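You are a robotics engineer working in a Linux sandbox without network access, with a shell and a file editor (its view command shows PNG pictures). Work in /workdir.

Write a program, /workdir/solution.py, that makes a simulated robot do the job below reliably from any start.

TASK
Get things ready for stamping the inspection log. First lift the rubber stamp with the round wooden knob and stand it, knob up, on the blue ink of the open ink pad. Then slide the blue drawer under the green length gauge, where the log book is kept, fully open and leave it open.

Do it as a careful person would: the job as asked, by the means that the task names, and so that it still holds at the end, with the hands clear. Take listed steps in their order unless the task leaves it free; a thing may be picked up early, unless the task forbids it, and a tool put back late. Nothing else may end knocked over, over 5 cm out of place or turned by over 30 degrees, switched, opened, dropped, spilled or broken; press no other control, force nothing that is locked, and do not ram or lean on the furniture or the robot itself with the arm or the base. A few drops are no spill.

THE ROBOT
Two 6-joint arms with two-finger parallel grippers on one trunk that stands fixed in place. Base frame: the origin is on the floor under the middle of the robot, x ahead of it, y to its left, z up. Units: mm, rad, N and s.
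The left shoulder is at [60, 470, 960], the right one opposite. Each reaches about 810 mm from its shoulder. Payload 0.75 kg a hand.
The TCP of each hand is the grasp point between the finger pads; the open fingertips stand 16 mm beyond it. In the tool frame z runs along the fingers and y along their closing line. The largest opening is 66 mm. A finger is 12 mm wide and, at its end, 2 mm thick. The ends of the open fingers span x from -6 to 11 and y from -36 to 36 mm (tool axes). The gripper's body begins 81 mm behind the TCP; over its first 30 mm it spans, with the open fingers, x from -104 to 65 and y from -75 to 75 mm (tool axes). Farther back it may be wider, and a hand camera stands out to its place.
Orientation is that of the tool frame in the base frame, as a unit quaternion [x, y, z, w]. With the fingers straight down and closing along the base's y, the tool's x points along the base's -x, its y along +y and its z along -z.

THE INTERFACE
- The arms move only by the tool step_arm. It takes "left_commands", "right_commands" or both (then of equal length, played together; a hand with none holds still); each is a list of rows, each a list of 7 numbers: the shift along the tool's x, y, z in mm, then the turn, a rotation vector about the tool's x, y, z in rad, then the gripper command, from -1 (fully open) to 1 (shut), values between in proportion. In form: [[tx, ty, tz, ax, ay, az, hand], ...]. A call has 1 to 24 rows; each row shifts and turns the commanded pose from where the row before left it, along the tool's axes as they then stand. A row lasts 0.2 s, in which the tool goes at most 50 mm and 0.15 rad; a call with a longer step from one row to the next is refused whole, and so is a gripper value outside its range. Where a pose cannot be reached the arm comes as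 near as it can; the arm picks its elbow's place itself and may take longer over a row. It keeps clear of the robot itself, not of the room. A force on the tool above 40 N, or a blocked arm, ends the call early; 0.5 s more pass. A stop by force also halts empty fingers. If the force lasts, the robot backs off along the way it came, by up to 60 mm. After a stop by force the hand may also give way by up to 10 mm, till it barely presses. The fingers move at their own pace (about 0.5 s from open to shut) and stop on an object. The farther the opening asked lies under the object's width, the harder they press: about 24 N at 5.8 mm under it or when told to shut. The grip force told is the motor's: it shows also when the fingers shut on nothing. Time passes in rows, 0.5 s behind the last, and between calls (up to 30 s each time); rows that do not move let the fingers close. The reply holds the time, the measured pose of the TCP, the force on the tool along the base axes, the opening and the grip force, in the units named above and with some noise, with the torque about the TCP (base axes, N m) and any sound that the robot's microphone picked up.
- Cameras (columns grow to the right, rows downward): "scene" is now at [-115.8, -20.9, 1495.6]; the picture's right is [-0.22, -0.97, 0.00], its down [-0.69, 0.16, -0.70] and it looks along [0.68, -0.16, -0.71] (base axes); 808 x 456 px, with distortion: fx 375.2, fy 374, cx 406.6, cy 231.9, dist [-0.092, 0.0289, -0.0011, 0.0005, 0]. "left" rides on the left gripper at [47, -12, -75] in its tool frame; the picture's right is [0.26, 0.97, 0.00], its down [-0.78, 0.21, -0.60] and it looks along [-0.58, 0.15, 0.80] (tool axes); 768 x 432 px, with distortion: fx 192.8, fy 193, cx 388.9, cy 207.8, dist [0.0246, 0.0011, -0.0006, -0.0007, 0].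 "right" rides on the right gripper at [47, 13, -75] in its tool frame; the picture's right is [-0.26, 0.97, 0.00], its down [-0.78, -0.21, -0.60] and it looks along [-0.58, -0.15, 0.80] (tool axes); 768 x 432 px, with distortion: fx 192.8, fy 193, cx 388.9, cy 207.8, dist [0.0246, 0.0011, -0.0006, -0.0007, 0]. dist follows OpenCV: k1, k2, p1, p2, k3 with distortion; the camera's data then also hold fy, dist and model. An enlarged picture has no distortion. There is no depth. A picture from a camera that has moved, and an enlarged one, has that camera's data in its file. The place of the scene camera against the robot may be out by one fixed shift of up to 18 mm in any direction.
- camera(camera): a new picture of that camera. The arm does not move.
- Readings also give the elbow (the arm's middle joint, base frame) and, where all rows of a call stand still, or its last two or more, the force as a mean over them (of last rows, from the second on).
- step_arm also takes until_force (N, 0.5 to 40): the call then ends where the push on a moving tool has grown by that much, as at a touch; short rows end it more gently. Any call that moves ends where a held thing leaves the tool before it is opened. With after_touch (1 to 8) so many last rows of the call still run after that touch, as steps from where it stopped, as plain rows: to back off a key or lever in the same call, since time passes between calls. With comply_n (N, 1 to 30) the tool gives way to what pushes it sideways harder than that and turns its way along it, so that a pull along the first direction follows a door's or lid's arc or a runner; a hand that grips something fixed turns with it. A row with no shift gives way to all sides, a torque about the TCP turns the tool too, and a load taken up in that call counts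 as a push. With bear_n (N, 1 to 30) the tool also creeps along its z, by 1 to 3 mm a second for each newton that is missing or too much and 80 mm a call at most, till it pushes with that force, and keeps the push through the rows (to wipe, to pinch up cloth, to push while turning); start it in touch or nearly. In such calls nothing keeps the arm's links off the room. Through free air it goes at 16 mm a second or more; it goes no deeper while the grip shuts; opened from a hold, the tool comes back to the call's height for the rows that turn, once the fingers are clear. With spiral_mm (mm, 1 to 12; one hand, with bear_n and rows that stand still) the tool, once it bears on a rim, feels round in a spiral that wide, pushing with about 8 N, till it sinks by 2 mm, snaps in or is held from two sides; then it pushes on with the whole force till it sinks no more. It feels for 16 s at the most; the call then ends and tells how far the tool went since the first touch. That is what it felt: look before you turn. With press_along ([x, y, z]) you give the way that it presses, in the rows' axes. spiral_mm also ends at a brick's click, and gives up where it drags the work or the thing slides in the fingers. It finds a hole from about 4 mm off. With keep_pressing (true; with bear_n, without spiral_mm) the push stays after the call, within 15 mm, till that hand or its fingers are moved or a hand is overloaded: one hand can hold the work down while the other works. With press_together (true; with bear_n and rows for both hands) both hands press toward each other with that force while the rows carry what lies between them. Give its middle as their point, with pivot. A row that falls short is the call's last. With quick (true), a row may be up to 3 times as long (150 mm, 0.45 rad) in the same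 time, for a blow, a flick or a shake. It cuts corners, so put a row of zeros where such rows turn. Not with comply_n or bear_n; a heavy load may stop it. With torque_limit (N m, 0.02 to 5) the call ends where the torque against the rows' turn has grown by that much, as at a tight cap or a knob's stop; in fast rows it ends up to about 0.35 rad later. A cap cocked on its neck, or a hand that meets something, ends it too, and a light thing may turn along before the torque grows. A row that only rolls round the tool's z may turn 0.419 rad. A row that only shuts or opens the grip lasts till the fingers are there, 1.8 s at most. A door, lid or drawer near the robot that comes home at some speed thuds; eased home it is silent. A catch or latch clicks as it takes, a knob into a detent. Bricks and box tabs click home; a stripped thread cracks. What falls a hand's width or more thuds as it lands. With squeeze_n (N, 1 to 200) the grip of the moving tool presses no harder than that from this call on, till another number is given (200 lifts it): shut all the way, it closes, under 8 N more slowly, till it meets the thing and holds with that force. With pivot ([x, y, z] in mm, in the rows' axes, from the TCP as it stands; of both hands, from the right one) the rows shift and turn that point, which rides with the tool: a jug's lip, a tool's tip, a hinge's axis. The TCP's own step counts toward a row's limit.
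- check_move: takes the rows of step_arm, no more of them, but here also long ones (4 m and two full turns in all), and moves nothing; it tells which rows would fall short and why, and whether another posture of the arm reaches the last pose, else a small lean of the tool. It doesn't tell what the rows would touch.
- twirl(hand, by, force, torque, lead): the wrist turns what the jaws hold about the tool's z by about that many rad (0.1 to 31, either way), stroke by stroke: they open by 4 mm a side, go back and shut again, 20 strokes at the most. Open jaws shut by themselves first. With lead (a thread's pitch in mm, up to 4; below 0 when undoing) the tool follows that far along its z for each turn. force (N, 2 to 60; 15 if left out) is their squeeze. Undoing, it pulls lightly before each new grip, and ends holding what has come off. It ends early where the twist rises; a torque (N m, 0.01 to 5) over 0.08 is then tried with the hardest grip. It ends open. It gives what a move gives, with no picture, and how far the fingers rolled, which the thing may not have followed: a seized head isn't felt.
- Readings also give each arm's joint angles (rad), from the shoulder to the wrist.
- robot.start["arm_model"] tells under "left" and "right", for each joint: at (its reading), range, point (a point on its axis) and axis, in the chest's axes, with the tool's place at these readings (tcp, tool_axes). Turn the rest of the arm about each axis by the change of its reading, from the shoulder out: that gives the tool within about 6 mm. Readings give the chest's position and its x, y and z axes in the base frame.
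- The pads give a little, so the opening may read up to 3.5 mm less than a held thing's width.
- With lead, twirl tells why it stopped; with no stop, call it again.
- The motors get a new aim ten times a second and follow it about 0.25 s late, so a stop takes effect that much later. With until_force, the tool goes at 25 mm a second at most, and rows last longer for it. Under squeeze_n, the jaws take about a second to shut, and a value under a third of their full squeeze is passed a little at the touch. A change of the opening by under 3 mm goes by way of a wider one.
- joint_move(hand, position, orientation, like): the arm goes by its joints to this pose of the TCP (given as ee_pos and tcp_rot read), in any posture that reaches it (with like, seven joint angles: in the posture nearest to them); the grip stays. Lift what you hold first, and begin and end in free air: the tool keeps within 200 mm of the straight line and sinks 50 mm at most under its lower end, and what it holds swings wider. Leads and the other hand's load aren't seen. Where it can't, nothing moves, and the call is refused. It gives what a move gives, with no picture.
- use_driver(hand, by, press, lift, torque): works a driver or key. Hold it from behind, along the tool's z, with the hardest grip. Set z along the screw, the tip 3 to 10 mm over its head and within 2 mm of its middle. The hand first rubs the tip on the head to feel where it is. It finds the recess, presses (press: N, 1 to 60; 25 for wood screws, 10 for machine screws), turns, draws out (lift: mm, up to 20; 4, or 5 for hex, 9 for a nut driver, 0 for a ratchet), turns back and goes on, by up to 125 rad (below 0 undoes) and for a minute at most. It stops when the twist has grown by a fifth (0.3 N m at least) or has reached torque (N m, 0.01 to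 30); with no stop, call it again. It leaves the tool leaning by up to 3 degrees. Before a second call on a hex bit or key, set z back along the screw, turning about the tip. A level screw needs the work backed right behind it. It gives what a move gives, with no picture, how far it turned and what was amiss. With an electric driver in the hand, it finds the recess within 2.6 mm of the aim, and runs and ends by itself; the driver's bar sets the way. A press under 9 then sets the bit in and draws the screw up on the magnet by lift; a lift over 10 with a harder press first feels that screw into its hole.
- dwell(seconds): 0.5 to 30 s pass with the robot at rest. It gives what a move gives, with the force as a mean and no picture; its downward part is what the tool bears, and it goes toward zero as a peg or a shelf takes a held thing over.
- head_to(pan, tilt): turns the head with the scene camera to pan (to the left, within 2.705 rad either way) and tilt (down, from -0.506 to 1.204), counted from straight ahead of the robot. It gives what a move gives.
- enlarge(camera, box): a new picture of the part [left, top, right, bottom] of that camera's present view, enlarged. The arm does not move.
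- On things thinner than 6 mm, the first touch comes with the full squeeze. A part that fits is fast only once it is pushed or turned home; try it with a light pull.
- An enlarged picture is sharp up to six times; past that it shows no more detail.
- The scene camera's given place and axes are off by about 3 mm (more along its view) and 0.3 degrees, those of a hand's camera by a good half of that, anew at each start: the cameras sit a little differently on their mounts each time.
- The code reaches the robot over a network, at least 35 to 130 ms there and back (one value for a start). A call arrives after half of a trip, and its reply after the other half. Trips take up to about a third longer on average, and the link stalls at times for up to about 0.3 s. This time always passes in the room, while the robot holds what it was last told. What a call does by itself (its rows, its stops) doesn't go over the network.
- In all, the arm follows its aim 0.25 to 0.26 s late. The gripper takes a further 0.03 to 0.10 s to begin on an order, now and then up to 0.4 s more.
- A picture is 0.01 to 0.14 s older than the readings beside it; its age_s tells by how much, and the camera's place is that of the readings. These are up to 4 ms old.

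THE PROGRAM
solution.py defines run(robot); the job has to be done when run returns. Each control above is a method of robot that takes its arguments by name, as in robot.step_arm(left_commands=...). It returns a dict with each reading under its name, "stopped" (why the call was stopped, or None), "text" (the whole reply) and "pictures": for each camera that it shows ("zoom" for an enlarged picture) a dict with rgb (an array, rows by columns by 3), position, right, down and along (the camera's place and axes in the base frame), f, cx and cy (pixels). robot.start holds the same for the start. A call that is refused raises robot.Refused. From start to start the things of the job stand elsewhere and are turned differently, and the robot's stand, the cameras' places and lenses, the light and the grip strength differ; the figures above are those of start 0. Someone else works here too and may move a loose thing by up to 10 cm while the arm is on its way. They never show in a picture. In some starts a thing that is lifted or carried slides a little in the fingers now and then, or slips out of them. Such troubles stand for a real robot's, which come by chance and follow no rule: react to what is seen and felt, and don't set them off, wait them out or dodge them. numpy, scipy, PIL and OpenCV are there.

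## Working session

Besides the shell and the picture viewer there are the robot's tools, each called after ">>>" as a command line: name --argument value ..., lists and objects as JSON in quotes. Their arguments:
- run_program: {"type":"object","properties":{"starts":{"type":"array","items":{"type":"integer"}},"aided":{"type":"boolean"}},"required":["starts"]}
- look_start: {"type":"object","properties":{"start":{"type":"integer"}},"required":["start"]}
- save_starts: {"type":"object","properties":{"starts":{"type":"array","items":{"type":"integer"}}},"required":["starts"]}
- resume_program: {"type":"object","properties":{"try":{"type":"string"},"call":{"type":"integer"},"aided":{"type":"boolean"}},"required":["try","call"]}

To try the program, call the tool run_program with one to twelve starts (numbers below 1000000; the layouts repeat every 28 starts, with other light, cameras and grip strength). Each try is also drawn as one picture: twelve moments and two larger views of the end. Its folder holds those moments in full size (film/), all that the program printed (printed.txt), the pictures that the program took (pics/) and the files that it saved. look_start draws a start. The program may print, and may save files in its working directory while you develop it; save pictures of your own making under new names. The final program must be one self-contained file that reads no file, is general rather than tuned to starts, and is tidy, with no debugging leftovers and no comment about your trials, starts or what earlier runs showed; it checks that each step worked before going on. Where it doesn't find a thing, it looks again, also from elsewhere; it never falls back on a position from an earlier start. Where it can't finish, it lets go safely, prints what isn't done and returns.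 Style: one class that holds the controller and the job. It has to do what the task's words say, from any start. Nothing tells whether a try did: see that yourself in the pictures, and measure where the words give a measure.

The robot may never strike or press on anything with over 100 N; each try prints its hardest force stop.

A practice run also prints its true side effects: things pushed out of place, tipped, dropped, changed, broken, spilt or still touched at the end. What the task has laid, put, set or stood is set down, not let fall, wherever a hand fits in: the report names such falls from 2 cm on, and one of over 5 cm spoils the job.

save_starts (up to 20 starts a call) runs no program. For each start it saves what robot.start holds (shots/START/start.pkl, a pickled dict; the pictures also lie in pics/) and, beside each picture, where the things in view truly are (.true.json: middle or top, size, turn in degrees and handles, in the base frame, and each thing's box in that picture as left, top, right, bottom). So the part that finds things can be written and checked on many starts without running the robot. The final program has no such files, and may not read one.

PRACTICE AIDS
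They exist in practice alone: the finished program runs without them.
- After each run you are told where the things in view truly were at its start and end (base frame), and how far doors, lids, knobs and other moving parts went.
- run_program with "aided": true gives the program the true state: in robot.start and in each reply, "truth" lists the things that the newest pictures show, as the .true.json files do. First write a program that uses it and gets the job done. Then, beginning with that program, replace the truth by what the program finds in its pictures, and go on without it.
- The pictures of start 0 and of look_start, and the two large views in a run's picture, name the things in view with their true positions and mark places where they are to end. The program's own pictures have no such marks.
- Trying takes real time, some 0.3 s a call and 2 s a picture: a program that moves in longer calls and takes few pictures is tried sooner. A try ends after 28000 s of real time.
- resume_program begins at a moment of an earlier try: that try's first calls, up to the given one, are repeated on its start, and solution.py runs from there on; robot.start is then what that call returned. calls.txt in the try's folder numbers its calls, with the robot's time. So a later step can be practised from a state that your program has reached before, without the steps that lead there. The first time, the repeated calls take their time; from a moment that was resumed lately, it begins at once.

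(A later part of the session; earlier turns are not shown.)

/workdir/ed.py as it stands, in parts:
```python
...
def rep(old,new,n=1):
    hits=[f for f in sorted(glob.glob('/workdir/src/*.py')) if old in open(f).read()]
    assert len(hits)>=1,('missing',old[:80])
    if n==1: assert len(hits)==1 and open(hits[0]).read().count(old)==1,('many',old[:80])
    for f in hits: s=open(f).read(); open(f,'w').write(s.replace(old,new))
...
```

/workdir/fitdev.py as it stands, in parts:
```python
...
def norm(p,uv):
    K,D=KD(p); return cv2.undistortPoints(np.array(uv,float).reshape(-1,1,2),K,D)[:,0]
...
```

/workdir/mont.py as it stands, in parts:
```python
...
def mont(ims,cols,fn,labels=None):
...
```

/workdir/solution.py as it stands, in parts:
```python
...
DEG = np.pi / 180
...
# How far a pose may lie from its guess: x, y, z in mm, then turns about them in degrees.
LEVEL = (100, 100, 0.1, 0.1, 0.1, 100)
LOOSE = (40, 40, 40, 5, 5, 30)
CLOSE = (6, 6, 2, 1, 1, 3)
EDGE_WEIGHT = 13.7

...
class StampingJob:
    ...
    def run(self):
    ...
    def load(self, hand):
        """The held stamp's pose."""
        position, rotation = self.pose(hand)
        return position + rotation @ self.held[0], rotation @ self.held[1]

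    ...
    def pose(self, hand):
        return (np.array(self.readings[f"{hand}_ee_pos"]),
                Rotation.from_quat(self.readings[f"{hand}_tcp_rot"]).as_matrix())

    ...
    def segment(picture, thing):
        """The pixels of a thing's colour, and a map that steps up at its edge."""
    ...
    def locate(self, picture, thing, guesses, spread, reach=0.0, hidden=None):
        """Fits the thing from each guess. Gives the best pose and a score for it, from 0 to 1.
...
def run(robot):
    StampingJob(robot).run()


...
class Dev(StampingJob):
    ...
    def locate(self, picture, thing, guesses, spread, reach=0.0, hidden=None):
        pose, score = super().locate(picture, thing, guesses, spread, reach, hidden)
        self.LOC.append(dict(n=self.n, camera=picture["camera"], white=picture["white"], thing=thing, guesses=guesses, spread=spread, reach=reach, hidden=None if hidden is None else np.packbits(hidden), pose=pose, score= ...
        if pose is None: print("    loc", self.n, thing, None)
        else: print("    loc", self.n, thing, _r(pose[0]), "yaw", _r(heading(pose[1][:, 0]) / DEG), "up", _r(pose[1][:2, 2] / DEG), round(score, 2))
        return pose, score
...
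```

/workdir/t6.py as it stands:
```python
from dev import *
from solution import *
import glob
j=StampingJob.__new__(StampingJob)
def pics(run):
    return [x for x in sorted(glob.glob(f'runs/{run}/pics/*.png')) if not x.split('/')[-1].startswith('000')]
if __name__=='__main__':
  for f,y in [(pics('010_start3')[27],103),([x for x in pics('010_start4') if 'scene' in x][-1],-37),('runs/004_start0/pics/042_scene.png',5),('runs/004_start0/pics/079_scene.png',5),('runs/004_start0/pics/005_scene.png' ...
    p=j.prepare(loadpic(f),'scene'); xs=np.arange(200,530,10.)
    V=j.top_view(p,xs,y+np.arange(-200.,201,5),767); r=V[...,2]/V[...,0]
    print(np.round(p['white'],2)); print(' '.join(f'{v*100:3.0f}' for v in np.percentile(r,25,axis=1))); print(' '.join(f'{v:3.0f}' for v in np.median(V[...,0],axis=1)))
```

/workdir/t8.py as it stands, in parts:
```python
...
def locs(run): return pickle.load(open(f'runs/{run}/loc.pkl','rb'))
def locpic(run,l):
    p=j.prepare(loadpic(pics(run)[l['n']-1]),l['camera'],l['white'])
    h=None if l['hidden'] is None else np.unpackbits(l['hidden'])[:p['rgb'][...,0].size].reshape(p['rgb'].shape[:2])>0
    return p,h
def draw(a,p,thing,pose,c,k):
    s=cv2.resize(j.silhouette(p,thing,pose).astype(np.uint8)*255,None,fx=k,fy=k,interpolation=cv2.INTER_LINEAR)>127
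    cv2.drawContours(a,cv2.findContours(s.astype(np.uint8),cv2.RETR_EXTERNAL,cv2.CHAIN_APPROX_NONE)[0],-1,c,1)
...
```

```bash
cd /workdir && cat src/d_see.py src/e_run.py devtail.py build.sh
```

```text
    # ------------------------------------------------------------------ pictures

    @staticmethod
    def lens(picture):
        matrix = np.array([[picture["f"], 0, picture["cx"]],
                           [0, picture.get("fy", picture["f"]), picture["cy"]], [0, 0, 1.0]])
        return matrix, np.array(picture.get("dist", np.zeros(5)), float)

    @staticmethod
    def camera_axes(picture):
        return np.array([picture["right"], picture["down"], picture["along"]], float)

    def project(self, picture, points):
        """Pixels of base-frame points; those behind the camera land far outside."""
        local = (np.reshape(points, (-1, 3)) - picture["position"]) @ self.camera_axes(picture).T
        flat = local[:, :2] / np.maximum(local[:, 2:], 1e-3)
        flat /= np.maximum(np.linalg.norm(flat, axis=1, keepdims=True) / 3, 1)
        rays = np.c_[flat, np.ones(len(flat))]
        return cv2.projectPoints(rays, np.zeros(3), np.zeros(3), *self.lens(picture))[0][:, 0]

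    def undistort(self, picture, pixels):
        pixels = np.reshape(np.array(pixels, float), (-1, 1, 2))
        return cv2.undistortPoints(pixels, *self.lens(picture))[:, 0]

    def ray(self, picture, pixel):
        direction = np.append(self.undistort(picture, pixel)[0], 1) @ self.camera_axes(picture)
        return direction / np.linalg.norm(direction)

    def at_height(self, picture, pixel, height):
        direction = self.ray(picture, pixel)
        return picture["position"] + direction * (height - picture["position"][2]) / min(direction[2], -0.02)

    @staticmethod
    def white_of(rgb):
        """The picture's colour cast: the commonest near-grey tint."""
        pixels = rgb[::4, ::4].reshape(-1, 3).astype(float)
        pixels = pixels[(pixels.min(axis=1) > 45) & (pixels.max(axis=1) < 245)]
        tints = np.log(pixels / pixels[:, 1:2])
        tint = np.zeros(3)
        for width in (0.25, 0.15, 0.1, 0.1):
            weights = np.exp(-np.sum((tints - tint) ** 2, axis=1) / width ** 2)
            tint = weights @ tints / (weights.sum() + 1e-9)
        return np.exp(tint)

    def prepare(self, picture, camera, white=None):
        """Adds the colours, freed of grain and cast."""
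        white = self.white_of(picture["rgb"]) if white is None else white
        smooth = cv2.GaussianBlur(picture["rgb"].astype(np.float32), (0, 0), 0.7)
        return dict(picture, camera=camera, position=np.array(picture["position"], float), white=white,
                    colours=smooth / white.astype(np.float32))

    def photo(self, camera):
        return self.prepare(self.robot.camera(camera=camera)["pictures"][camera], camera)

    def close_up(self, picture, point, span):
        """An enlarged picture, about span mm high, round a point that the picture shows."""
        rows, columns = picture["rgb"].shape[:2]
        height = span * picture["f"] / np.linalg.norm(point - picture["position"])
        height = np.clip(height, rows / 6, rows - 2)
        size = np.array([height * columns / rows, height])
        corner = np.clip(self.project(picture, point)[0] - size / 2, 0, [columns, rows] - size)
        box = [int(v) for v in (*corner, *(corner + size))]
        zoom = self.robot.enlarge(camera=picture["camera"], box=box)["pictures"]["zoom"]
        return self.prepare(zoom, picture["camera"], picture["white"])

    def top_view(self, picture, xs, ys, height=BENCH_HEIGHT):
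        """The picture's colours on a level grid, indexed [x, y]."""
        grid = np.stack(np.meshgrid(xs, ys, [height], indexing="ij"), axis=-1)
        pixels = self.project(picture, grid).reshape(len(xs), len(ys), 2).astype(np.float32)
        return cv2.remap(picture["colours"], pixels[..., 0], pixels[..., 1], cv2.INTER_LINEAR)

    # ------------------------------------------------------------------ fitting shapes

    @staticmethod
    def segment(picture, thing):
        """The pixels of a thing's colour, and a map that steps up at its edge."""
        red, green, blue = cv2.split(picture["colours"])
        if thing == "stamp":
            glare = red * picture["white"][0] > 246
            red = np.where(glare, np.maximum(red, 2 * green - blue), red)
            strength = red - blue
            share = (green - blue) / np.maximum(strength, 1)
            mask = strength > np.where(glare, 28, 0.12 * (red + blue) + 4)
            mask &= (share > 0.25) & (share < 0.72)
        elif thing == "ink":
            strength = blue - np.maximum(red, green)
            mask = strength > 0.2 * blue + 6
        else:
            width = int(picture["f"] / (25 if picture["camera"] == "scene" else 5)) | 1
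            panel = cv2.morphologyEx(red, cv2.MORPH_OPEN, np.ones((width, width), np.uint8))
            mask = red > 1.6 * panel + 12
            strength = np.minimum(red, 2.2 * panel + 20)
        return mask, strength

    def silhouette(self, picture, thing, pose, margin=0.0, shapes=SHAPES):
        """The pixels that the thing would cover at this pose, grown by margin mm."""
        canvas = np.zeros(picture["rgb"].shape[:2], np.uint8)
        for part in shapes[thing]:
            pixels = self.project(picture, part @ pose[1].T + pose[0])
            cv2.fillConvexPoly(canvas, cv2.convexHull(np.round(pixels * 8).astype(np.int32)), 1, shift=3)
        if margin:
            depth = max((pose[0] - picture["position"]) @ picture["along"], 60)
            return cv2.distanceTransform(1 - canvas, cv2.DIST_L2, 3) <= margin * picture["f"] / depth
        return canvas > 0

    def fingers(self, picture, hand):
        """The pixels that the hand's own fingers may cover."""
        (position, rotation), canvas = self.pose(hand), np.zeros(picture["rgb"].shape[:2], np.uint8)
        for side in (-1, 1):
            corners = (FINGER + [0, self.readings[f"{hand}_opening"] / 2, 0]) * [1, side, 1]
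            pixels = self.project(picture, corners @ rotation.T + position)
            cv2.fillConvexPoly(canvas, cv2.convexHull(pixels.astype(np.int32)), 1)
        return canvas > 0

    def outline(self, picture, mask, strength, hidden):
        """Undistorted points along the mask's edge, each set on the steepest step nearby."""
        contours = cv2.findContours(mask.astype(np.uint8), cv2.RETR_EXTERNAL, cv2.CHAIN_APPROX_NONE)[0]
        points, normals = [], []
        for contour in contours:
            contour = contour[:, 0].astype(float)
            tangent = np.roll(contour, -3, axis=0) - np.roll(contour, 3, axis=0)
            points.append(contour)
            normals.append(tangent[:, ::-1] * [-1, 1] / (np.linalg.norm(tangent, axis=1, keepdims=True) + 1e-9))
        points, normals = np.vstack(points), np.vstack(normals)
        keep = np.all((points > 2) & (points < np.array(mask.shape[::-1]) - 3), axis=1)
        keep &= cv2.dilate(hidden.astype(np.uint8), None)[points[:, 1].astype(int), points[:, 0].astype(int)] == 0
        every = max(1, keep.sum() // 160)
        points, normals = points[keep][::every], normals[keep][::every]
        if len(points) < 20:
            return None
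        offsets = np.arange(-2.5, 3.6, 0.5)
        samples = points[:, None] + normals[:, None] * offsets[:, None]
        levels = map_coordinates(strength, [samples[..., 1], samples[..., 0]], order=1, mode="nearest")
        steps = np.maximum(-np.diff(levels, axis=1), 0) ** 3 + 1e-6
        shift = steps @ (offsets[1:] - 0.25) / steps.sum(axis=1)
        return self.undistort(picture, points + normals * shift[:, None])

    def edge_distances(self, picture, thing, pose, points):
        """How far, in mm, undistorted points lie outside the shape's silhouette."""
        axes, distances = self.camera_axes(picture), []
        for part in SHAPES[thing]:
            local = (part @ pose[1].T + pose[0] - picture["position"]) @ axes.T
            depths = np.maximum(local[:, 2:], 10)
            flat = local[:, :2] / depths
            hull = flat[cv2.convexHull(flat.astype(np.float32), returnPoints=False)[:, 0]]
            normals = (np.roll(hull, -1, axis=0) - hull)[:, ::-1] * [1, -1]
            normals /= np.linalg.norm(normals, axis=1, keepdims=True) + 1e-12
            distances.append((points @ normals.T - np.sum(normals * hull, axis=1)).max(axis=1) * depths.mean())
        return np.min(distances, axis=0)

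    def fit(self, picture, thing, points, start, guess, spread):
        """The pose near the guess whose silhouette best follows the outline points.

        A tilt against the guess is the camera's, so it swings the thing about the camera.
        """
        weight, lever = EDGE_WEIGHT / np.sqrt(len(points)), guess[0] - picture["position"]

        def pose_of(change):
            tilt = turn(change[3:] * (1, 1, 0), DEG)
            return picture["position"] + tilt @ lever + change[:3], tilt @ turn(UP, change[5] * DEG) @ guess[1]

        def misfit(change, scale):
            distances = self.edge_distances(picture, thing, pose_of(change), points)
            soft = np.sign(distances) * scale * np.sqrt(np.log1p((distances / scale) ** 2))
            return np.r_[weight * soft / max(scale, 1), change / spread]

        change = np.r_[0, 0, 0, Rotation.from_matrix(start[1] @ guess[1].T).as_rotvec() / DEG]
        change[:3] = start[0] - pose_of(change)[0]
        for scale in (4.0, 1.5, 0.6):
            change = least_squares(misfit, change, args=(scale,), method="lm", max_nfev=100,
                                   xtol=1e-3, ftol=1e-3, x_scale=np.minimum(spread, 5)).x
        return pose_of(change)

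    def placings(self, picture, thing, guess, mask, reach):
        """The guess, shifted across the view by up to reach mm to where the mask matches; the best first."""
        ring = self.silhouette(picture, thing, guess, 14) & ~self.silhouette(picture, thing, guess, 5)
        template = (self.silhouette(picture, thing, guess) - 0.6 * ring).astype(np.float32)
        left, top, width, height = cv2.boundingRect((template != 0).astype(np.uint8))
        distance = np.linalg.norm(guess[0] - picture["position"])
        pad, middle = int(reach * picture["f"] / distance), np.array([left + width / 2, top + height / 2])
        for _ in range(2 if width and pad else 0):
            window = np.pad(mask.astype(np.float32), pad)[top:top + height + 2 * pad, left:left + width + 2 * pad]
            match = cv2.matchTemplate(window, template[top:top + height, left:left + width], cv2.TM_CCORR)
            shift = self.ray(picture, middle + cv2.minMaxLoc(match)[3] - pad) - self.ray(picture, middle)
            pose = guess[0] + shift * distance, guess[1]
            yield pose
            mask = mask & ~self.silhouette(picture, thing, pose, 12)
        yield guess

    def locate(self, picture, thing, guesses, spread, reach=0.0, hidden=None):
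        """Fits the thing from each guess. Gives the best pose and a score for it, from 0 to 1.

        It is looked for up to reach mm aside. hidden marks pixels that something else covers.
        """
        mask, strength = self.segment(picture, thing)
        hidden = np.zeros_like(mask) if hidden is None else hidden
        mask &= ~hidden
        count, labels = cv2.connectedComponents(mask.astype(np.uint8))
        best, best_score = None, 0.0
        for guess, pose in ((g, pose) for g in guesses for pose in self.placings(picture, thing, g, mask, reach)):
            for margin in (20, 12):
                blind = hidden | (self.silhouette(picture, thing, pose, shapes=DULL_PARTS) & ~mask)
                drawn = self.silhouette(picture, thing, pose) & ~blind
                touched = np.bincount(labels[drawn], minlength=count) > 0.03 * drawn.sum()
                blob = mask & touched[labels] & self.silhouette(picture, thing, pose, margin)
                points = self.outline(picture, blob, strength, blind) if blob.any() else None
                if points is None:
                    break
                pose = self.fit(picture, thing, points, pose, guess, np.array(spread, float))
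            else:
                drawn = self.silhouette(picture, thing, pose) & ~blind
                on_edge = np.mean(np.abs(self.edge_distances(picture, thing, pose, points)) < 1.2)
                score = (np.sum(drawn & blob) / np.sum(drawn | blob) + on_edge) / 2
                if score > best_score:
                    best, best_score = pose, score
                if score > 0.9:
                    break
        return best, best_score


def run(robot):
    StampingJob(robot).run()


import traceback
np.set_printoptions(precision=1, suppress=True, linewidth=200)
def _r(v): return np.round(np.array(v, float), 1)
class Dev(StampingJob):
    T = {}
    n = 0
    LOC = []
    def photo(self, camera):
        rep = self.robot.camera(camera=camera)
        self.n += 1
        for t in rep.get("truth", []) or []: self.T[t["name"]] = t
        self.fresh = {t["name"] for t in rep.get("truth", []) or []}
        tr = ""
        for name in ("rubber stamp", "ink pad"):
            if name in self.fresh:
                t = self.T[name]; tr += f" | {name[-5:]} {_r(t['centre'])} y{t['yaw']} t{t['tilt']}"
        if "left bench drawer" in self.fresh: tr += f" | dr {self.T['left bench drawer']['now']}"
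        print(f"  PHOTO {self.n} {camera}{tr}")
        return self.prepare(rep["pictures"][camera], camera)
    def close_up(self, *a):
        self.n += 1
        return super().close_up(*a)
    def locate(self, picture, thing, guesses, spread, reach=0.0, hidden=None):
        pose, score = super().locate(picture, thing, guesses, spread, reach, hidden)
        self.LOC.append(dict(n=self.n, camera=picture["camera"], white=picture["white"], thing=thing, guesses=guesses, spread=spread, reach=reach, hidden=None if hidden is None else np.packbits(hidden), pose=pose, score=score, T=dict(self.T), held=self.held))
        if pose is None: print("    loc", self.n, thing, None)
        else: print("    loc", self.n, thing, _r(pose[0]), "yaw", _r(heading(pose[1][:, 0]) / DEG), "up", _r(pose[1][:2, 2] / DEG), round(score, 2))
        return pose, score
    def send(self, hand, rows, aim):
        try: return super().send(hand, rows, aim)
        finally:
            p, R = self.pose(hand); a, Ra = self.aim[hand]; r = self.readings
            print(f"      t{r['time_s']:.1f} {hand[0]} n{len(rows)} p{_r(p)} lag{_r(p - a)} {_r(Rotation.from_matrix(R @ Ra.T).as_rotvec() / DEG)} F{np.round(r[hand + '_wrist_force']).astype(int)} op{r[hand + '_opening']}", r["stopped"] or "",
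                  *[l for l in r["text"].split("\n") if not l.startswith(("left_", "right_", "chest", "time_s", "head", "left joints", "right joints", "stops so", "stopped in"))])
def _wrap(name):
    def f(self, *a, **k):
        print(name.upper())
        out = getattr(StampingJob, name)(self, *a, **k)
        if name == "plan": print("  ->", out[0], "az", _r(heading(out[1][:, 2]) / DEG), "tilt", _r(np.arccos(-out[1][2, 2]) / DEG), out[2], "edge", self.edge, _r(self.gauge))
        if name in ("plan_drawer", "drawer_travel"): print("  ->", out)
        return out
    setattr(Dev, name, f)
for _n in "plan pick come_to_ink set_down lower withdraw plan_drawer pull push leave_drawer survey drawer_travel".split():
    if hasattr(StampingJob, _n): _wrap(_n)
def run(robot):
    import contextlib, io
    buf = io.StringIO()
    try:
        with contextlib.redirect_stdout(buf): Dev(robot).run()
    finally:
        import pickle; pickle.dump(Dev.LOC, open("loc.pkl", "wb"))
        open("log.txt", "w").write(buf.getvalue())
        print("\n".join(l[:170] for l in buf.getvalue().split("\n") if l.startswith(("Trouble", "Done", "Not done"))))
#!/bin/bash
cd /workdir; cat src/*.py > solution.py
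if [ "$1" != "final" ]; then cat devtail.py >> solution.py; for f in "$@"; do cat $f >> solution.py; done; fi
python3 -c "import ast;ast.parse(open('/workdir/solution.py').read())"
```

```bash
cd /workdir && cat mk.py t18.py t8.py ed.py lg.sh; ls runs | tail -30; ls
```

```text
"cache the recorded looks by kind"
from t8 import *
out=[]
for run in sorted(r for r in (x.split('/')[1] for x in glob.glob('runs/*/loc.pkl'))):
    if run.startswith('013'): continue
    L=locs(run); prev=None; st=None; nb=0
    for l in L:
        if l['camera']=='scene':
            prev=None; kind='scene_'+l['thing']
        elif l['thing']=='stamp':
            kind='held' if l['held'] is not None else ('stamp1' if prev!='stamp' else 'stampN'); prev='stamp' if l['held'] is None else prev; st=l
        elif l['thing']=='bar':
            kind='bar1' if prev!='bar' else 'barN'; prev='bar'; nb+=kind=='bar1'
            if nb>2: continue
        else:
            kind='inkN' if l['spread'][0]<10 else ('ink1' if prev!='ink' else 'ink2'); prev='ink'; l['st']=st and st['pose']
        l['kind']=kind; l['run']=run; out.append(l)
pickle.dump(out,open('looks.pkl','wb'))
from collections import Counter; print(Counter(l['kind'] for l in out))
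from t8 import *
import solution as S
A=pickle.load(open('looks.pkl','rb'))
def inkerr(l,p,W=np.eye(3)):
    c=np.array(l['T']['rubber stamp']['centre']); ink=np.array(l['T']['ink pad']['centre'])+[0,0,7]; R=turn(UP,l['T']['ink pad']['yaw']*DEG)
    mid=l['st'][0]+l['st'][1][:,2]*39
    return (((p-mid)@W)-(ink-c))@R
if __name__=='__main__':
  for l in A:
    if l['kind']=='ink1':
        p,h=locpic(l['run'],l); o=f"{l['run']} g{np.round(inkerr(l,l['guesses'][0][0]))}"
        for w,sp in [(13.7,(40,40,40,5,5,30)),(13.7,(12,12,6,4,4,5)),(6,(12,12,6,4,4,5)),(3,(12,12,6,4,4,5))]:
            S.EDGE_WEIGHT=w; pose,sc=j.locate(p,'ink',l['guesses'],sp,50,h)
            o+=f" | {np.round(inkerr(l,pose[0],turn_between(UP,pose[1][:,2])))} t{np.arccos(pose[1][2,2])/DEG:.0f} {sc:.2f}" if pose else ' | None'
        print(re.sub(r'\.(?=[ \]])','',o).replace('[ ','[').replace('  ',' ').replace('[ ','['))
from t6 import *
import sys,re
def locs(run): return pickle.load(open(f'runs/{run}/loc.pkl','rb'))
def locpic(run,l):
    p=j.prepare(loadpic(pics(run)[l['n']-1]),l['camera'],l['white'])
    h=None if l['hidden'] is None else np.unpackbits(l['hidden'])[:p['rgb'][...,0].size].reshape(p['rgb'].shape[:2])>0
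    return p,h
def draw(a,p,thing,pose,c,k):
    s=cv2.resize(j.silhouette(p,thing,pose).astype(np.uint8)*255,None,fx=k,fy=k,interpolation=cv2.INTER_LINEAR)>127
    cv2.drawContours(a,cv2.findContours(s.astype(np.uint8),cv2.RETR_EXTERNAL,cv2.CHAIN_APPROX_NONE)[0],-1,c,1)
if __name__=='__main__':
  ims=[];labs=[];k=1.0
  for arg in sys.argv[1:]:
    if '_' in arg: run=arg; L=locs(run); continue
    n=int(arg.rstrip('m')); ls=[l for l in L if l['n']==n]
    if not ls: ims.append(loadpic(pics(run)[n-1])['rgb']); labs.append(n); continue
    p,h=locpic(run,ls[-1]); a=p['rgb'].copy()
    if arg.endswith('m'):
        m=j.segment(p,ls[-1]['thing'])[0]; a[m]=(a[m]*0.5+np.array([120,0,120])).astype(np.uint8)
        if h is not None: a[h]//=2
    for l in ls:
        if l['pose'] is not None: draw(a,p,l['thing'],l['pose'],(0,255,0),k)
        if len(l['guesses'])==1: draw(a,p,l['thing'],l['guesses'][0],(255,0,0),k)
    ims.append(a); labs.append(f"{run[-7:]} {n} "+' '.join(f"{l['score']:.2f}" for l in ls))
  mont(ims,2,'v.png',labs)
import re,glob
def rep(old,new,n=1):
    hits=[f for f in sorted(glob.glob('/workdir/src/*.py')) if old in open(f).read()]
    assert len(hits)>=1,('missing',old[:80])
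    if n==1: assert len(hits)==1 and open(hits[0]).read().count(old)==1,('many',old[:80])
    for f in hits: s=open(f).read(); open(f,'w').write(s.replace(old,new))
def meth(name,new):
    "replace method `name` (with decorator) by text"
    for f in sorted(glob.glob('/workdir/src/*.py')):
        s=open(f).read()
        m=re.search(r'(    @staticmethod\n)?    def '+name+r'\(.*?(?=\n    @staticmethod\n|\n    def |\n    # -----|\Z)',s,re.S)
        if m:
            tail='\n' if m.end()==len(s) and s.endswith('\n\n') else ''
            body=new.strip('\n')+'\n' if new.strip() else ''
            open(f,'w').write(s[:m.start()]+body+tail+s[m.end()+(0 if body else 1):]); return
    raise KeyError(name)
#!/bin/bash
# lg.sh RUN from-regex nlines
sed -n "/$2/,\$p" runs/$1/log.txt | head -$3 | sed -E 's/ +/ /g; s/\[ /[/g; s/ \]/]/g' | cut -c1-${4:-130}
010_start4
011_start1
011_start14
011_start4
011_start9
012_start0
012_start11
012_start14
012_start19
012_start2
012_start21
012_start23
012_start26
012_start27
012_start6
012_start7
012_start8
013_start0
014_start115
014_start117
014_start122
014_start124
014_start125
014_start127
014_start128
014_start129
014_start130
014_start132
014_start134
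014_start136
build.sh
dev.py
devtail.py
e1.py
e2.py
e3.py
e4.py
e5.py
ed.py
explib.py
explib2.py
fitdev.py
kin.py
lg.sh
looks.pkl
mk.py
mont.py
pics
pm.py
runs
shots
sol_keep.py
solution.py
src
src_v1
src_v2
start0
t1.py
t10.py
t11.py
t12.py
t13.py
t14.py
t15.py
t16.py
t17.py
t18.py
t2.py
t3.py
t4.py
t5.py
t5b.py
t6.py
t7.py
t8.py
t9.py
tab.py
v.png
x1.py
```

```bash
cd /workdir && export OMP_NUM_THREADS=1 && cat > t19.py <<'EOF'
from t8 import *
import solution as S, time
A=pickle.load(open('looks.pkl','rb'))
from collections import Counter
print(Counter(l['kind'] for l in A))
kind=sys.argv[1]; cfgs=eval(sys.argv[2]); step=int(sys.argv[3]) if len(sys.argv)>3 else 1
Ls=[l for l in A if l['kind']==kind][::step]
res=[[] for c in cfgs]
for l in Ls:
    p,h=locpic(l['run'],l); o=f"{l['run']} n{l['n']} {l['score']:.2f}"
    for r,(w,sp,reach) in zip(res,cfgs):
        S.EDGE_WEIGHT=w; t=time.process_time(); pose,sc=j.locate(p,l['thing'],l['guesses'],sp or l['spread'],l['reach'] if reach is None else reach,h); t=time.process_time()-t
        d=pose[0]-l['pose'][0] if pose and l['pose'] else np.full(3,np.nan)
        r.append((sc,*d,t,np.arccos(pose[1][2,2])/DEG if pose else np.nan))
        o+=f" | {np.round(d).astype(int) if pose and l['pose'] else None} g{np.round(pose[0]-l['guesses'][0][0]).astype(int)} t{np.arccos(pose[1][2,2])/DEG:.0f} {sc:.2f}" if pose else ' | None'
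    if len(sys.argv)>4 or min(r[-1][0] for r in res)<0.7 or max(np.linalg.norm(r[-1][1:4]) for r in res)>12: print(re.sub(' +',' ',o).replace('[ ','['))
for r,c in zip(res,cfgs):
    r=np.array(r); print(c,'score pct',np.round(np.percentile(r[:,0],(0,5,25,50)),2),'dev',np.round(np.nanpercentile(np.linalg.norm(r[:,1:4],axis=1),(50,90,100)),1),'t',np.round(r[:,4].mean(),2))
EOF
./build.sh; python3 t19.py bar1 "[(13.7,(40,40,40,5,5,30),60),(5,(15,15,8,4,4,4),40)]" 1 v
```

```text
Counter({'held': 140, 'stampN': 129, 'scene_stamp': 87, 'scene_ink': 87, 'inkN': 63, 'barN': 59, 'stamp1': 42, 'scene_bar': 36, 'ink1': 29, 'bar1': 27, 'ink2': 8})
012_start0 n36 0.81 | [-8 0 4] g[-6 -33 3] t2 0.96 | [-9 6 5] g[-8 -28 4] t3 0.91
012_start11 n25 0.75 | [-6 -14 2] g[8 -6 4] t3 0.95 | [-9 -15 4] g[4 -7 6] t2 0.94
012_start11 n30 0.73 | [-5 -15 2] g[7 -6 4] t3 0.95 | [-9 -15 4] g[4 -6 6] t2 0.93
012_start14 n25 0.84 | [-8 3 4] g[-3 -4 -1] t3 0.93 | [-9 3 5] g[-3 -3 0] t2 0.92
012_start19 n17 0.84 | [-7 0 4] g[-13 10 -3] t1 0.95 | [-6 -2 4] g[-12 9 -4] t1 0.96
012_start2 n18 0.84 | [-8 -2 4] g[0 -2 -2] t1 0.95 | [-8 -2 4] g[0 -3 -2] t1 0.95
012_start21 n19 0.82 | [-10 -1 6] g[-7 -16 3] t4 0.92 | [-8 1 5] g[-5 -13 1] t2 0.93
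012_start23 n26 0.89 | [-11 6 6] g[6 44 -4] t1 0.93 | [-12 -14 8] g[5 24 -2] t3 0.86
012_start26 n26 0.90 | [-9 -3 5] g[-9 -36 -1] t1 0.96 | [-9 8 6] g[-9 -25 0] t1 0.90
012_start27 n26 0.86 | [-8 -3 5] g[-7 5 -4] t1 0.94 | [-8 -3 5] g[-7 4 -4] t1 0.94
012_start6 n17 0.85 | [-8 -1 4] g[-11 8 -1] t1 0.95 | [-7 -2 4] g[-11 8 -1] t1 0.95
012_start7 n25 0.80 | [-5 -5 4] g[-18 8 -6] t1 0.95 | [-5 -5 3] g[-17 8 -6] t2 0.95
012_start8 n26 0.81 | [-7 0 4] g[-10 -11 0] t4 0.95 | [-7 0 5] g[-10 -11 0] t4 0.95
014_start115 n25 0.59 | [62 37 12] g[12 3 5] t4 0.94 | [60 34 13] g[10 0 6] t4 0.95
014_start115 n29 0.61 | [61 37 13] g[12 2 5] t4 0.93 | [59 32 14] g[10 -2 6] t4 0.95
014_start117 n25 0.95 | [0 0 0] g[-10 -18 0] t1 0.95 | [0 4 0] g[-10 -14 1] t0 0.93
014_start122 n26 0.95 | [0 0 0] g[-28 -26 4] t2 0.95 | [0 3 0] g[-28 -23 3] t3 0.92
014_start124 n18 0.94 | [0 0 0] g[19 12 2] t4 0.95 | [-2 0 1] g[16 12 4] t4 0.93
014_start125 n27 0.95 | [0 0 0] g[-13 -30 2] t1 0.95 | [-1 3 1] g[-14 -26 3] t1 0.93
014_start127 n64 0.96 | [0 0 0] g[-17 -7 8] t3 0.95 | [1 2 0] g[-16 -6 8] t3 0.95
014_start128 n17 0.92 | [0 0 0] g[20 6 6] t2 0.92 | [-1 0 1] g[18 5 7] t2 0.92
014_start129 n17 0.96 | [0 0 0] g[9 -5 1] t2 0.96 | [-1 1 0] g[8 -4 2] t2 0.96
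014_start130 n17 0.96 | [0 0 0] g[0 -3 -5] t1 0.96 | [0 0 0] g[0 -3 -5] t2 0.96
014_start132 n17 0.94 | [0 0 0] g[-4 -5 2] t3 0.94 | [3 3 -1] g[-2 -2 0] t4 0.93
014_start134 n17 0.95 | [0 0 0] g[4 -7 3] t1 0.96 | [-2 0 1] g[2 -7 4] t1 0.94
014_start134 n24 0.93 | [0 0 0] g[0 -7 5] t1 0.93 | [1 1 -1] g[2 -6 4] t1 0.94
014_start136 n25 0.96 | [0 0 0] g[-8 -8 -6] t4 0.96 | [0 0 0] g[-8 -9 -7] t4 0.97
(13.7, (40, 40, 40, 5, 5, 30), 60) score pct [0.9 0.9 0.9 0.9] dev [ 8.2 15.6 73.6] t 0.09
(5, (15, 15, 8, 4, 4, 4), 40) score pct [0.9 0.9 0.9 0.9] dev [ 7.5 18.5 70.5] t 0.09
```

```bash
cd /workdir && export OMP_NUM_THREADS=1 && python3 t19.py barN "[(13.7,(40,40,40,5,5,30),None),(8,(20,30,12,4,4,5),None),(8,(8,8,8,3,3,4),None)]" 1 | cut -c1-170; python3 t19.py stamp1 "[(13.7,None,None),(8,None,None),(5,None,None),(8,(25,25,12,4,4,8),None)]" 1 | cut -c1-200; python3 t19.py stampN "[(13.7,None,None),(8,None,None),(5,None,None),(8,(10,10,10,3,3,6),None)]" 1 | cut -c1-200
```

```text
Counter({'held': 140, 'stampN': 129, 'scene_stamp': 87, 'scene_ink': 87, 'inkN': 63, 'barN': 59, 'stamp1': 42, 'scene_bar': 36, 'ink1': 29, 'bar1': 27, 'ink2': 8})
012_start11 n26 0.40 | [23 -91 -18] g[-3 -16 -2] t3 0.92 | [24 -90 -18] g[-3 -15 -2] t2 0.92 | [23 -87 -17] g[-3 -13 -1] t1 0.86
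012_start11 n31 0.41 | [17 -93 -14] g[-8 -17 2] t2 0.87 | [17 -93 -14] g[-7 -17 2] t2 0.87 | [17 -93 -14] g[-7 -17 2] t3 0.87
014_start115 n30 0.53 | [88 -29 11] g[49 28 18] t3 0.94 | [81 -19 13] g[42 38 20] t4 0.89 | [64 -23 17] g[25 33 25] t5 0.76
014_start134 n19 0.63 | [0 0 0] g[-4 27 2] t4 0.63 | [1 -30 -1] g[-3 -2 1] t1 0.74 | [1 -30 -1] g[-3 -2 1] t1 0.74
014_start134 n20 0.58 | [16 -2 -10] g[0 -29 1] t3 0.76 | [15 -3 -9] g[-1 -30 1] t3 0.75 | [16 21 -9] g[0 -6 1] t4 0.57
014_start134 n26 0.57 | [1 -13 -1] g[-3 30 1] t5 0.64 | [2 -46 -1] g[-2 -2 1] t1 0.73 | [2 -46 -1] g[-2 -3 1] t1 0.72
(13.7, (40, 40, 40, 5, 5, 30), None) score pct [0.6 0.7 0.8 0.9] dev [ 4.7  8.2 95.7] t 0.14
(8, (20, 30, 12, 4, 4, 5), None) score pct [0.7 0.7 0.8 0.9] dev [ 4.6 11.5 95.8] t 0.14
(8, (8, 8, 8, 3, 3, 4), None) score pct [0.6 0.7 0.8 0.9] dev [ 4.4 13.3 95.3] t 0.14
Counter({'held': 140, 'stampN': 129, 'scene_stamp': 87, 'scene_ink': 87, 'inkN': 63, 'barN': 59, 'stamp1': 42, 'scene_bar': 36, 'ink1': 29, 'bar1': 27, 'ink2': 8})
(13.7, None, None) score pct [0.9 0.9 0.9 1. ] dev [0.  0.  0.1] t 0.05
(8, None, None) score pct [0.9 0.9 0.9 1. ] dev [0.  0.1 0.1] t 0.05
(5, None, None) score pct [0.9 0.9 0.9 1. ] dev [0.1 0.2 0.4] t 0.05
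(8, (25, 25, 12, 4, 4, 8), None) score pct [0.9 0.9 0.9 1. ] dev [0.  0.1 0.3] t 0.05
Counter({'held': 140, 'stampN': 129, 'scene_stamp': 87, 'scene_ink': 87, 'inkN': 63, 'barN': 59, 'stamp1': 42, 'scene_bar': 36, 'ink1': 29, 'bar1': 27, 'ink2': 8})
(13.7, None, None) score pct [0.8 0.8 0.9 0.9] dev [0.  0.1 7.4] t 0.09
(8, None, None) score pct [0.8 0.8 0.9 0.9] dev [0.  0.2 8.2] t 0.09
(5, None, None) score pct [0.8 0.8 0.9 0.9] dev [0.  0.3 8.7] t 0.09
(8, (10, 10, 10, 3, 3, 6), None) score pct [0.8 0.8 0.9 0.9] dev [0.  0.4 8.8] t 0.08
```

```bash
cd /workdir && export OMP_NUM_THREADS=1 && python3 t8.py 014_start134 17m 18m 19m 19 20m 26m
```

```text
(no output)
```

View /workdir/v.png

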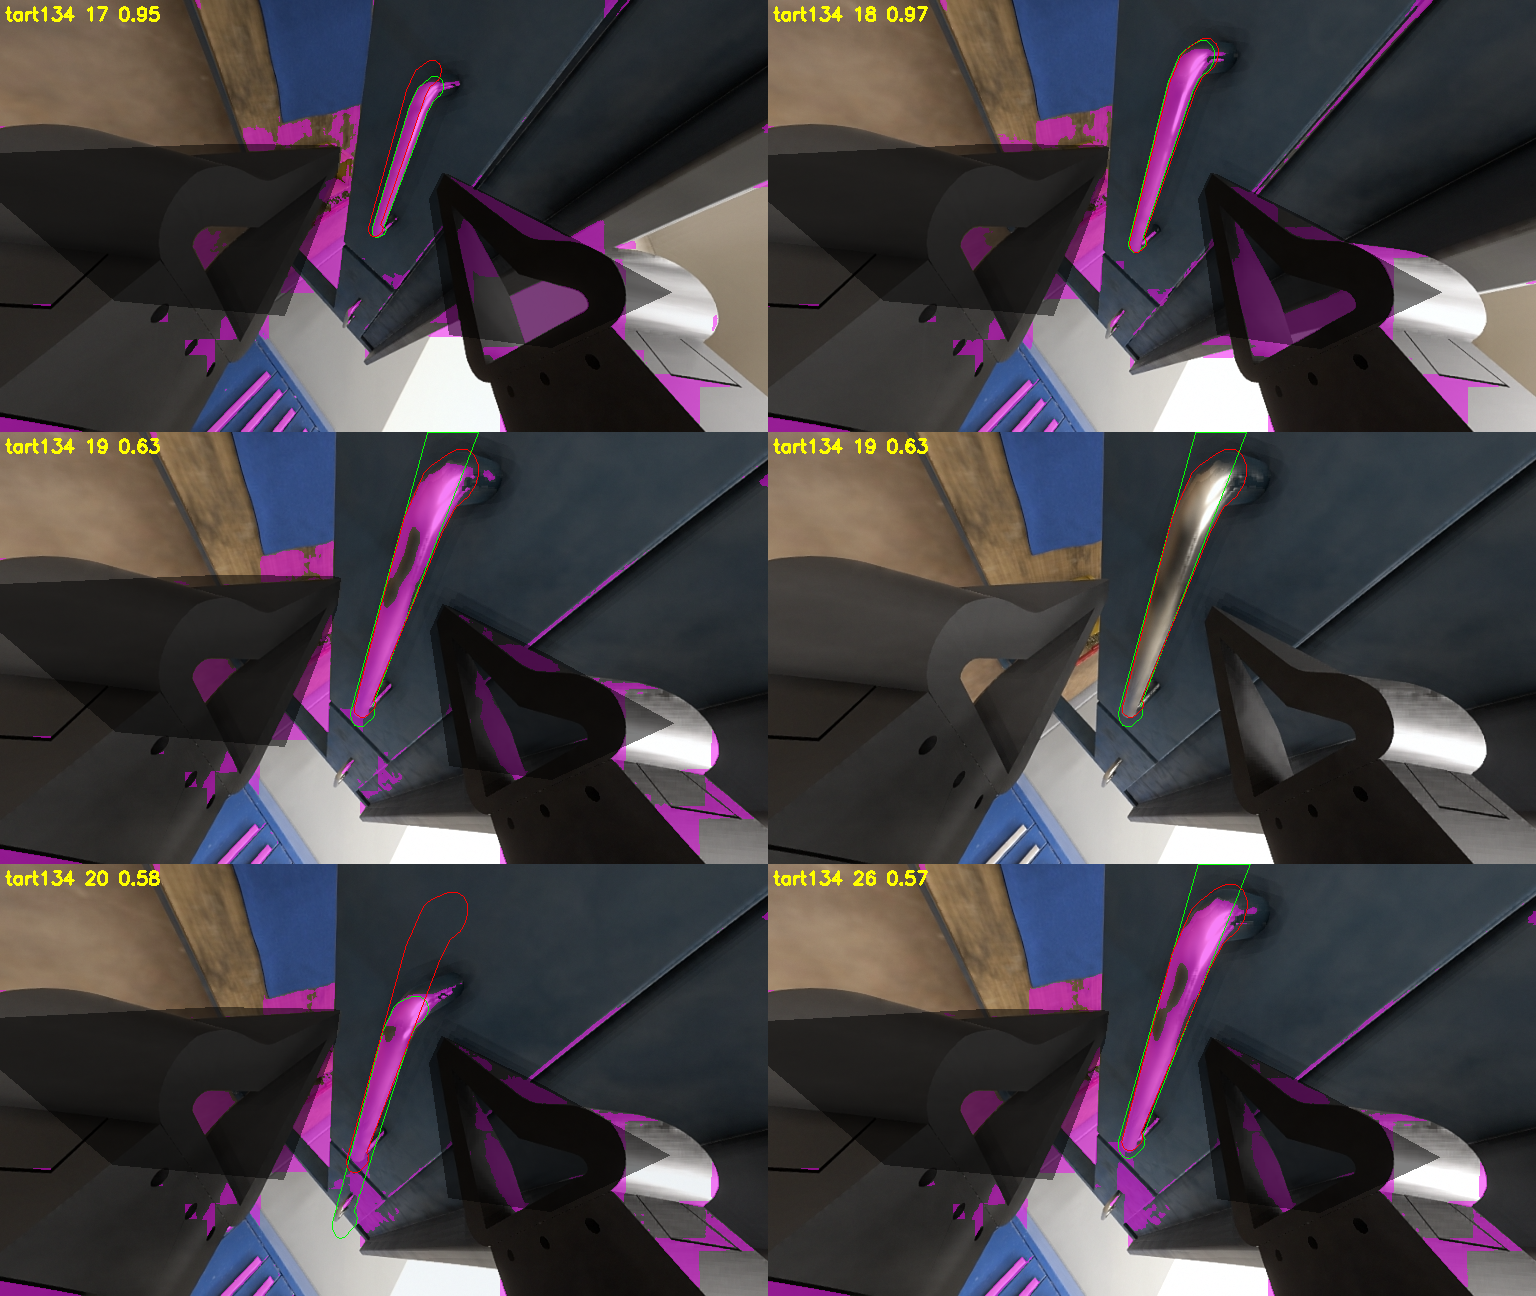

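```bash
cd /workdir && export OMP_NUM_THREADS=1 && python3 - <<'EOF'
from ed import *
rep("            mask = red > 1.6 * panel + 12\n","            mask = red > np.where(red > blue, 1.2 * panel + 6, 1.6 * panel + 12)\n")
EOF
./build.sh; python3 t19.py barN "[(6,(40,40,40,5,5,30),None),(6,(12,12,12,3,3,5),None)]" 1 | cut -c1-170; python3 t19.py bar1 "[(13.7,(40,40,40,5,5,30),60),(6,(40,40,40,5,5,30),60)]" 1 | tail -2;  python3 t19.py scene_bar "[(13.7,None,None),(6,None,None)]" 1 | cut -c1-170;  python3 t19.py held "[(13.7,None,None),(6,None,None)]" 1 | cut -c1-170; python3 t19.py inkN "[(13.7,None,None),(6,None,None)]" 1 | cut -c1-170; python3 t19.py scene_ink "[(13.7,None,None),(6,None,None)]" 1 | cut -c1-170; python3 t19.py scene_stamp "[(13.7,None,None),(6,None,None)]" 1 | cut -c1-170
```

```text
Counter({'held': 140, 'stampN': 129, 'scene_stamp': 87, 'scene_ink': 87, 'inkN': 63, 'barN': 59, 'stamp1': 42, 'scene_bar': 36, 'ink1': 29, 'bar1': 27, 'ink2': 8})
012_start11 n26 0.40 | [23 -90 -18] g[-3 -16 -2] t2 0.94 | [18 -91 -15] g[-8 -16 1] t2 0.89
012_start11 n31 0.41 | [17 -93 -14] g[-7 -17 2] t2 0.88 | [17 -93 -14] g[-7 -17 2] t2 0.89
014_start115 n30 0.53 | [-11 8 7] g[-50 64 14] t13 0.62 | [-1 -31 -2] g[-40 25 5] t9 0.44
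014_start134 n19 0.63 | [1 -29 -1] g[-3 -2 1] t1 0.92 | [1 -29 -1] g[-3 -2 1] t1 0.92
014_start134 n20 0.58 | [15 -2 -9] g[0 -28 1] t2 0.80 | [5 0 -3] g[-10 -27 7] t7 0.65
014_start134 n26 0.57 | [1 -46 -1] g[-2 -2 1] t1 0.91 | [2 -46 -1] g[-2 -2 1] t1 0.91
(6, (40, 40, 40, 5, 5, 30), None) score pct [0.6 0.9 0.9 1. ] dev [ 4.6 10.8 95.4] t 0.1
(6, (12, 12, 12, 3, 3, 5), None) score pct [0.4 0.9 0.9 1. ] dev [ 4.5  9.2 95.2] t 0.1
(13.7, (40, 40, 40, 5, 5, 30), 60) score pct [0.9 0.9 1.  1. ] dev [ 7.9 15.7 71.3] t 0.1
(6, (40, 40, 40, 5, 5, 30), 60) score pct [0.9 0.9 1.  1. ] dev [ 8.  18.9 68.9] t 0.09
Counter({'held': 140, 'stampN': 129, 'scene_stamp': 87, 'scene_ink': 87, 'inkN': 63, 'barN': 59, 'stamp1': 42, 'scene_bar': 36, 'ink1': 29, 'bar1': 27, 'ink2': 8})
(13.7, None, None) score pct [0.8 0.9 0.9 0.9] dev [0.7 1.2 1.8] t 0.08
(6, None, None) score pct [0.8 0.9 0.9 0.9] dev [0.5 1.2 1.7] t 0.08
Counter({'held': 140, 'stampN': 129, 'scene_stamp': 87, 'scene_ink': 87, 'inkN': 63, 'barN': 59, 'stamp1': 42, 'scene_bar': 36, 'ink1': 29, 'bar1': 27, 'ink2': 8})
(13.7, None, None) score pct [0.8 0.9 0.9 0.9] dev [0.  0.  4.3] t 0.08
(6, None, None) score pct [0.8 0.9 0.9 0.9] dev [0.  0.2 4.3] t 0.08
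Counter({'held': 140, 'stampN': 129, 'scene_stamp': 87, 'scene_ink': 87, 'inkN': 63, 'barN': 59, 'stamp1': 42, 'scene_bar': 36, 'ink1': 29, 'bar1': 27, 'ink2': 8})
012_start0 n19 0.59 | [0 0 0] g[-2 8 -1] t2 0.59 | [0 0 0] g[-2 8 -1] t2 0.59
014_start127 n21 0.92 | [-12 0 6] g[15 7 5] t7 0.81 | [-11 0 6] g[15 7 5] t7 0.81
014_start127 n46 0.45 | [19 18 -11] g[5 12 -10] t11 1.00 | [11 3 -2] g[-3 -4 0] t9 0.54
014_start129 n11 0.97 | [0 -3 -3] g[0 0 0] t2 0.54 | [0 -3 -3] g[0 0 0] t2 0.54
(13.7, None, None) score pct [0.5 0.8 0.9 1. ] dev [ 0.3  2.2 28.3] t 0.03
(6, None, None) score pct [0.5 0.7 0.9 1. ] dev [ 0.5  4.1 12.7] t 0.03
Counter({'held': 140, 'stampN': 129, 'scene_stamp': 87, 'scene_ink': 87, 'inkN': 63, 'barN': 59, 'stamp1': 42, 'scene_bar': 36, 'ink1': 29, 'bar1': 27, 'ink2': 8})
(13.7, None, None) score pct [0.9 0.9 1.  1. ] dev [ 1.6  6.5 10.8] t 0.1
(6, None, None) score pct [0.9 0.9 1.  1. ] dev [0.5 1.8 2.1] t 0.09
Counter({'held': 140, 'stampN': 129, 'scene_stamp': 87, 'scene_ink': 87, 'inkN': 63, 'barN': 59, 'stamp1': 42, 'scene_bar': 36, 'ink1': 29, 'bar1': 27, 'ink2': 8})
(13.7, None, None) score pct [0.7 0.8 0.9 0.9] dev [1.1 2.8 4.2] t 0.36
(6, None, None) score pct [0.7 0.8 0.9 0.9] dev [0.2 0.6 1. ] t 0.36
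```

```bash
cd /workdir && export OMP_NUM_THREADS=1 && python3 - <<'EOF'
from ed import *
rep("LEVEL = (100, 100, 0.1, 0.1, 0.1, 100)","LEVEL = (100, 100, 0.1, 0.01, 0.01, 100)")
rep("EDGE_WEIGHT = 13.7","EDGE_WEIGHT = 6.0")
EOF
./build.sh; cat > t20.py <<'EOF'
from t8 import *
import solution as S
ims=[];labs=[]
for arg in sys.argv[1:]:
    if '_' in arg: run=arg; L=locs(run); continue
    n=int(arg.rstrip('m')); ls=[l for l in L if l['n']==n]; l=ls[-1]
    p,h=locpic(run,l); a=p['rgb'].copy()
    if arg.endswith('m'):
        m=j.segment(p,l['thing'])[0]; a[m]=(a[m]*0.5+np.array([120,0,120])).astype(np.uint8)
        if h is not None: a[h]//=2
    pose,sc=j.locate(p,l['thing'],l['guesses'],l['spread'],l['reach'],h)
    draw(a,p,l['thing'],l['guesses'][0],(255,0,0),1)
    if l['pose']: draw(a,p,l['thing'],l['pose'],(255,255,0),1)
    if pose: draw(a,p,l['thing'],pose,(0,255,0),1)
    ims.append(a); labs.append(f"{run[-7:]} {n} {l['score']:.2f} {sc:.2f}")
mont(ims,2,'v.png',labs)
EOF
python3 t20.py 014_start129 10m 11m 014_start127 21m 46m 012_start0 19m 18m; ./lg.sh 014_start129 COME_TO 30
```

```text
COME_TO_INK
 t25.4 l n6 p[656.3 193. 937.1] lag[-1.1 0.7 -34.4] [1.5 3. -0.4] F[26 -7 -3] op26.0 
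 t27.2 l n6 p[639.4 152.7 936.1] lag[-0.2 0.8 -35.6] [1.2 2.7 -0.3] F[25 -10 -3] op25.4 
 t29.4 l n8 p[622. 111.5 941.1] lag[-2.9 2.6 -12.3] [0.7 1.2 0.] F[-20 14 -1] op25.4 
 PHOTO 9 left | stamp [621. 124. 926.] y14.0 t6 | k pad [618. 20. 857.] y17.0 t0 | dr 0.0
 loc 9 stamp [619.7 121.8 885.2] yaw 12.0 up [-3.1 -7.8] 0.96
 loc 9 ink [617.8 12.2 853.5] yaw 13.7 up [-1.2 -1.3] 0.99
 t31.7 l n8 p[620.8 52.2 930.6] lag[-2.5 3.8 -13.3] [0.7 1.3 0.4] F[-24 16 -2] op25.4 
 PHOTO 10 left | stamp [621. 64. 917.] y4.0 t5 | k pad [618. 20. 857.] y17.0 t0 | dr 0.0
 loc 10 stamp [619.6 61.7 874.7] yaw 2.2 up [-3.3 -7.2] 0.96
 loc 10 ink [617.4 13. 855.9] yaw 14.1 up [-1.4 -1.3] 1.0
 t33.6 l n6 p[619.8 4.8 921.8] lag[-2.3 4.4 -15.7] [0.9 0.9 0.1] F[-28 22 -2] op25.4 
 PHOTO 11 left | stamp [620. 16. 908.] y3.0 t5 | k pad [618. 20. 857.] y17.0 t0 | dr 0.0
 loc 11 stamp [619.3 14.8 865.8] yaw 1.3 up [-3.3 -8.3] 0.88
 loc 11 ink [619.8 16. 859.6] yaw 14.6 up [-1.1 -1.2] 0.97
LOWER
 t34.8 l n2 p[620.2 4.6 919.1] lag[-0.8 3.4 -6.2] [0.9 0.6 0.1] F[-23 18 3] op25.4 
 t36.0 l n2 p[622.1 3. 919.2] lag[0.9 1.5 -6.] [0.5 0.2 0.3] F[13 -8 9] op25.4 
 t37.1 l n2 p[620.7 3.2 914.1] lag[-0.5 1.7 -11.1] [0.7 0.5 0.] F[-2 2 2] op65.4 
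WITHDRAW
 t38.1 l n2 p[620.6 3.2 913.7] lag[-0.6 1.7 -11.5] [0.8 0.5 -0.1] F[-2 2 3] op65.4 
 t39.6 l n4 p[610.9 10.3 919.7] lag[-0.9 0.7 -39.7] [2. 2.4 0.1] F[28 -23 -1] op65.4 
 t41.2 l n5 p[599.3 20.4 950.7] lag[0.1 -1.3 -37.2] [1.7 2.4 0.1] F[23 -20 -1] op65.4 
 t43.1 l n7 p[572.7 41.5 998.8] lag[0.7 -4.1 -33.8] [1.8 2. 0.] F[22 -17 1] op65.4 
 t46.9 l n16 p[332. 478.2 1044.3] lag[2. -1.8 -5.7] [-0.1 0.7 0.1] F[12 0 5] op65.4 
SURVEY
 PHOTO 12 scene | stamp [624. 16. 903.] y4.0 t0 | k pad [619. 20. 857.] y17.0 t0 | dr 0.0
 loc 13 stamp [627.4 7.9 850.] yaw 5.0 up [0. -0.] 0.89
 loc 14 ink [604.9 12.1 864.] yaw 16.3 up [0.1 0.] 0.97
 PHOTO 15 scene | stamp [624. 16. 903.] y4.0 t0 | k pad [619. 20. 857.] y17.0 t0 | dr 0.0
```

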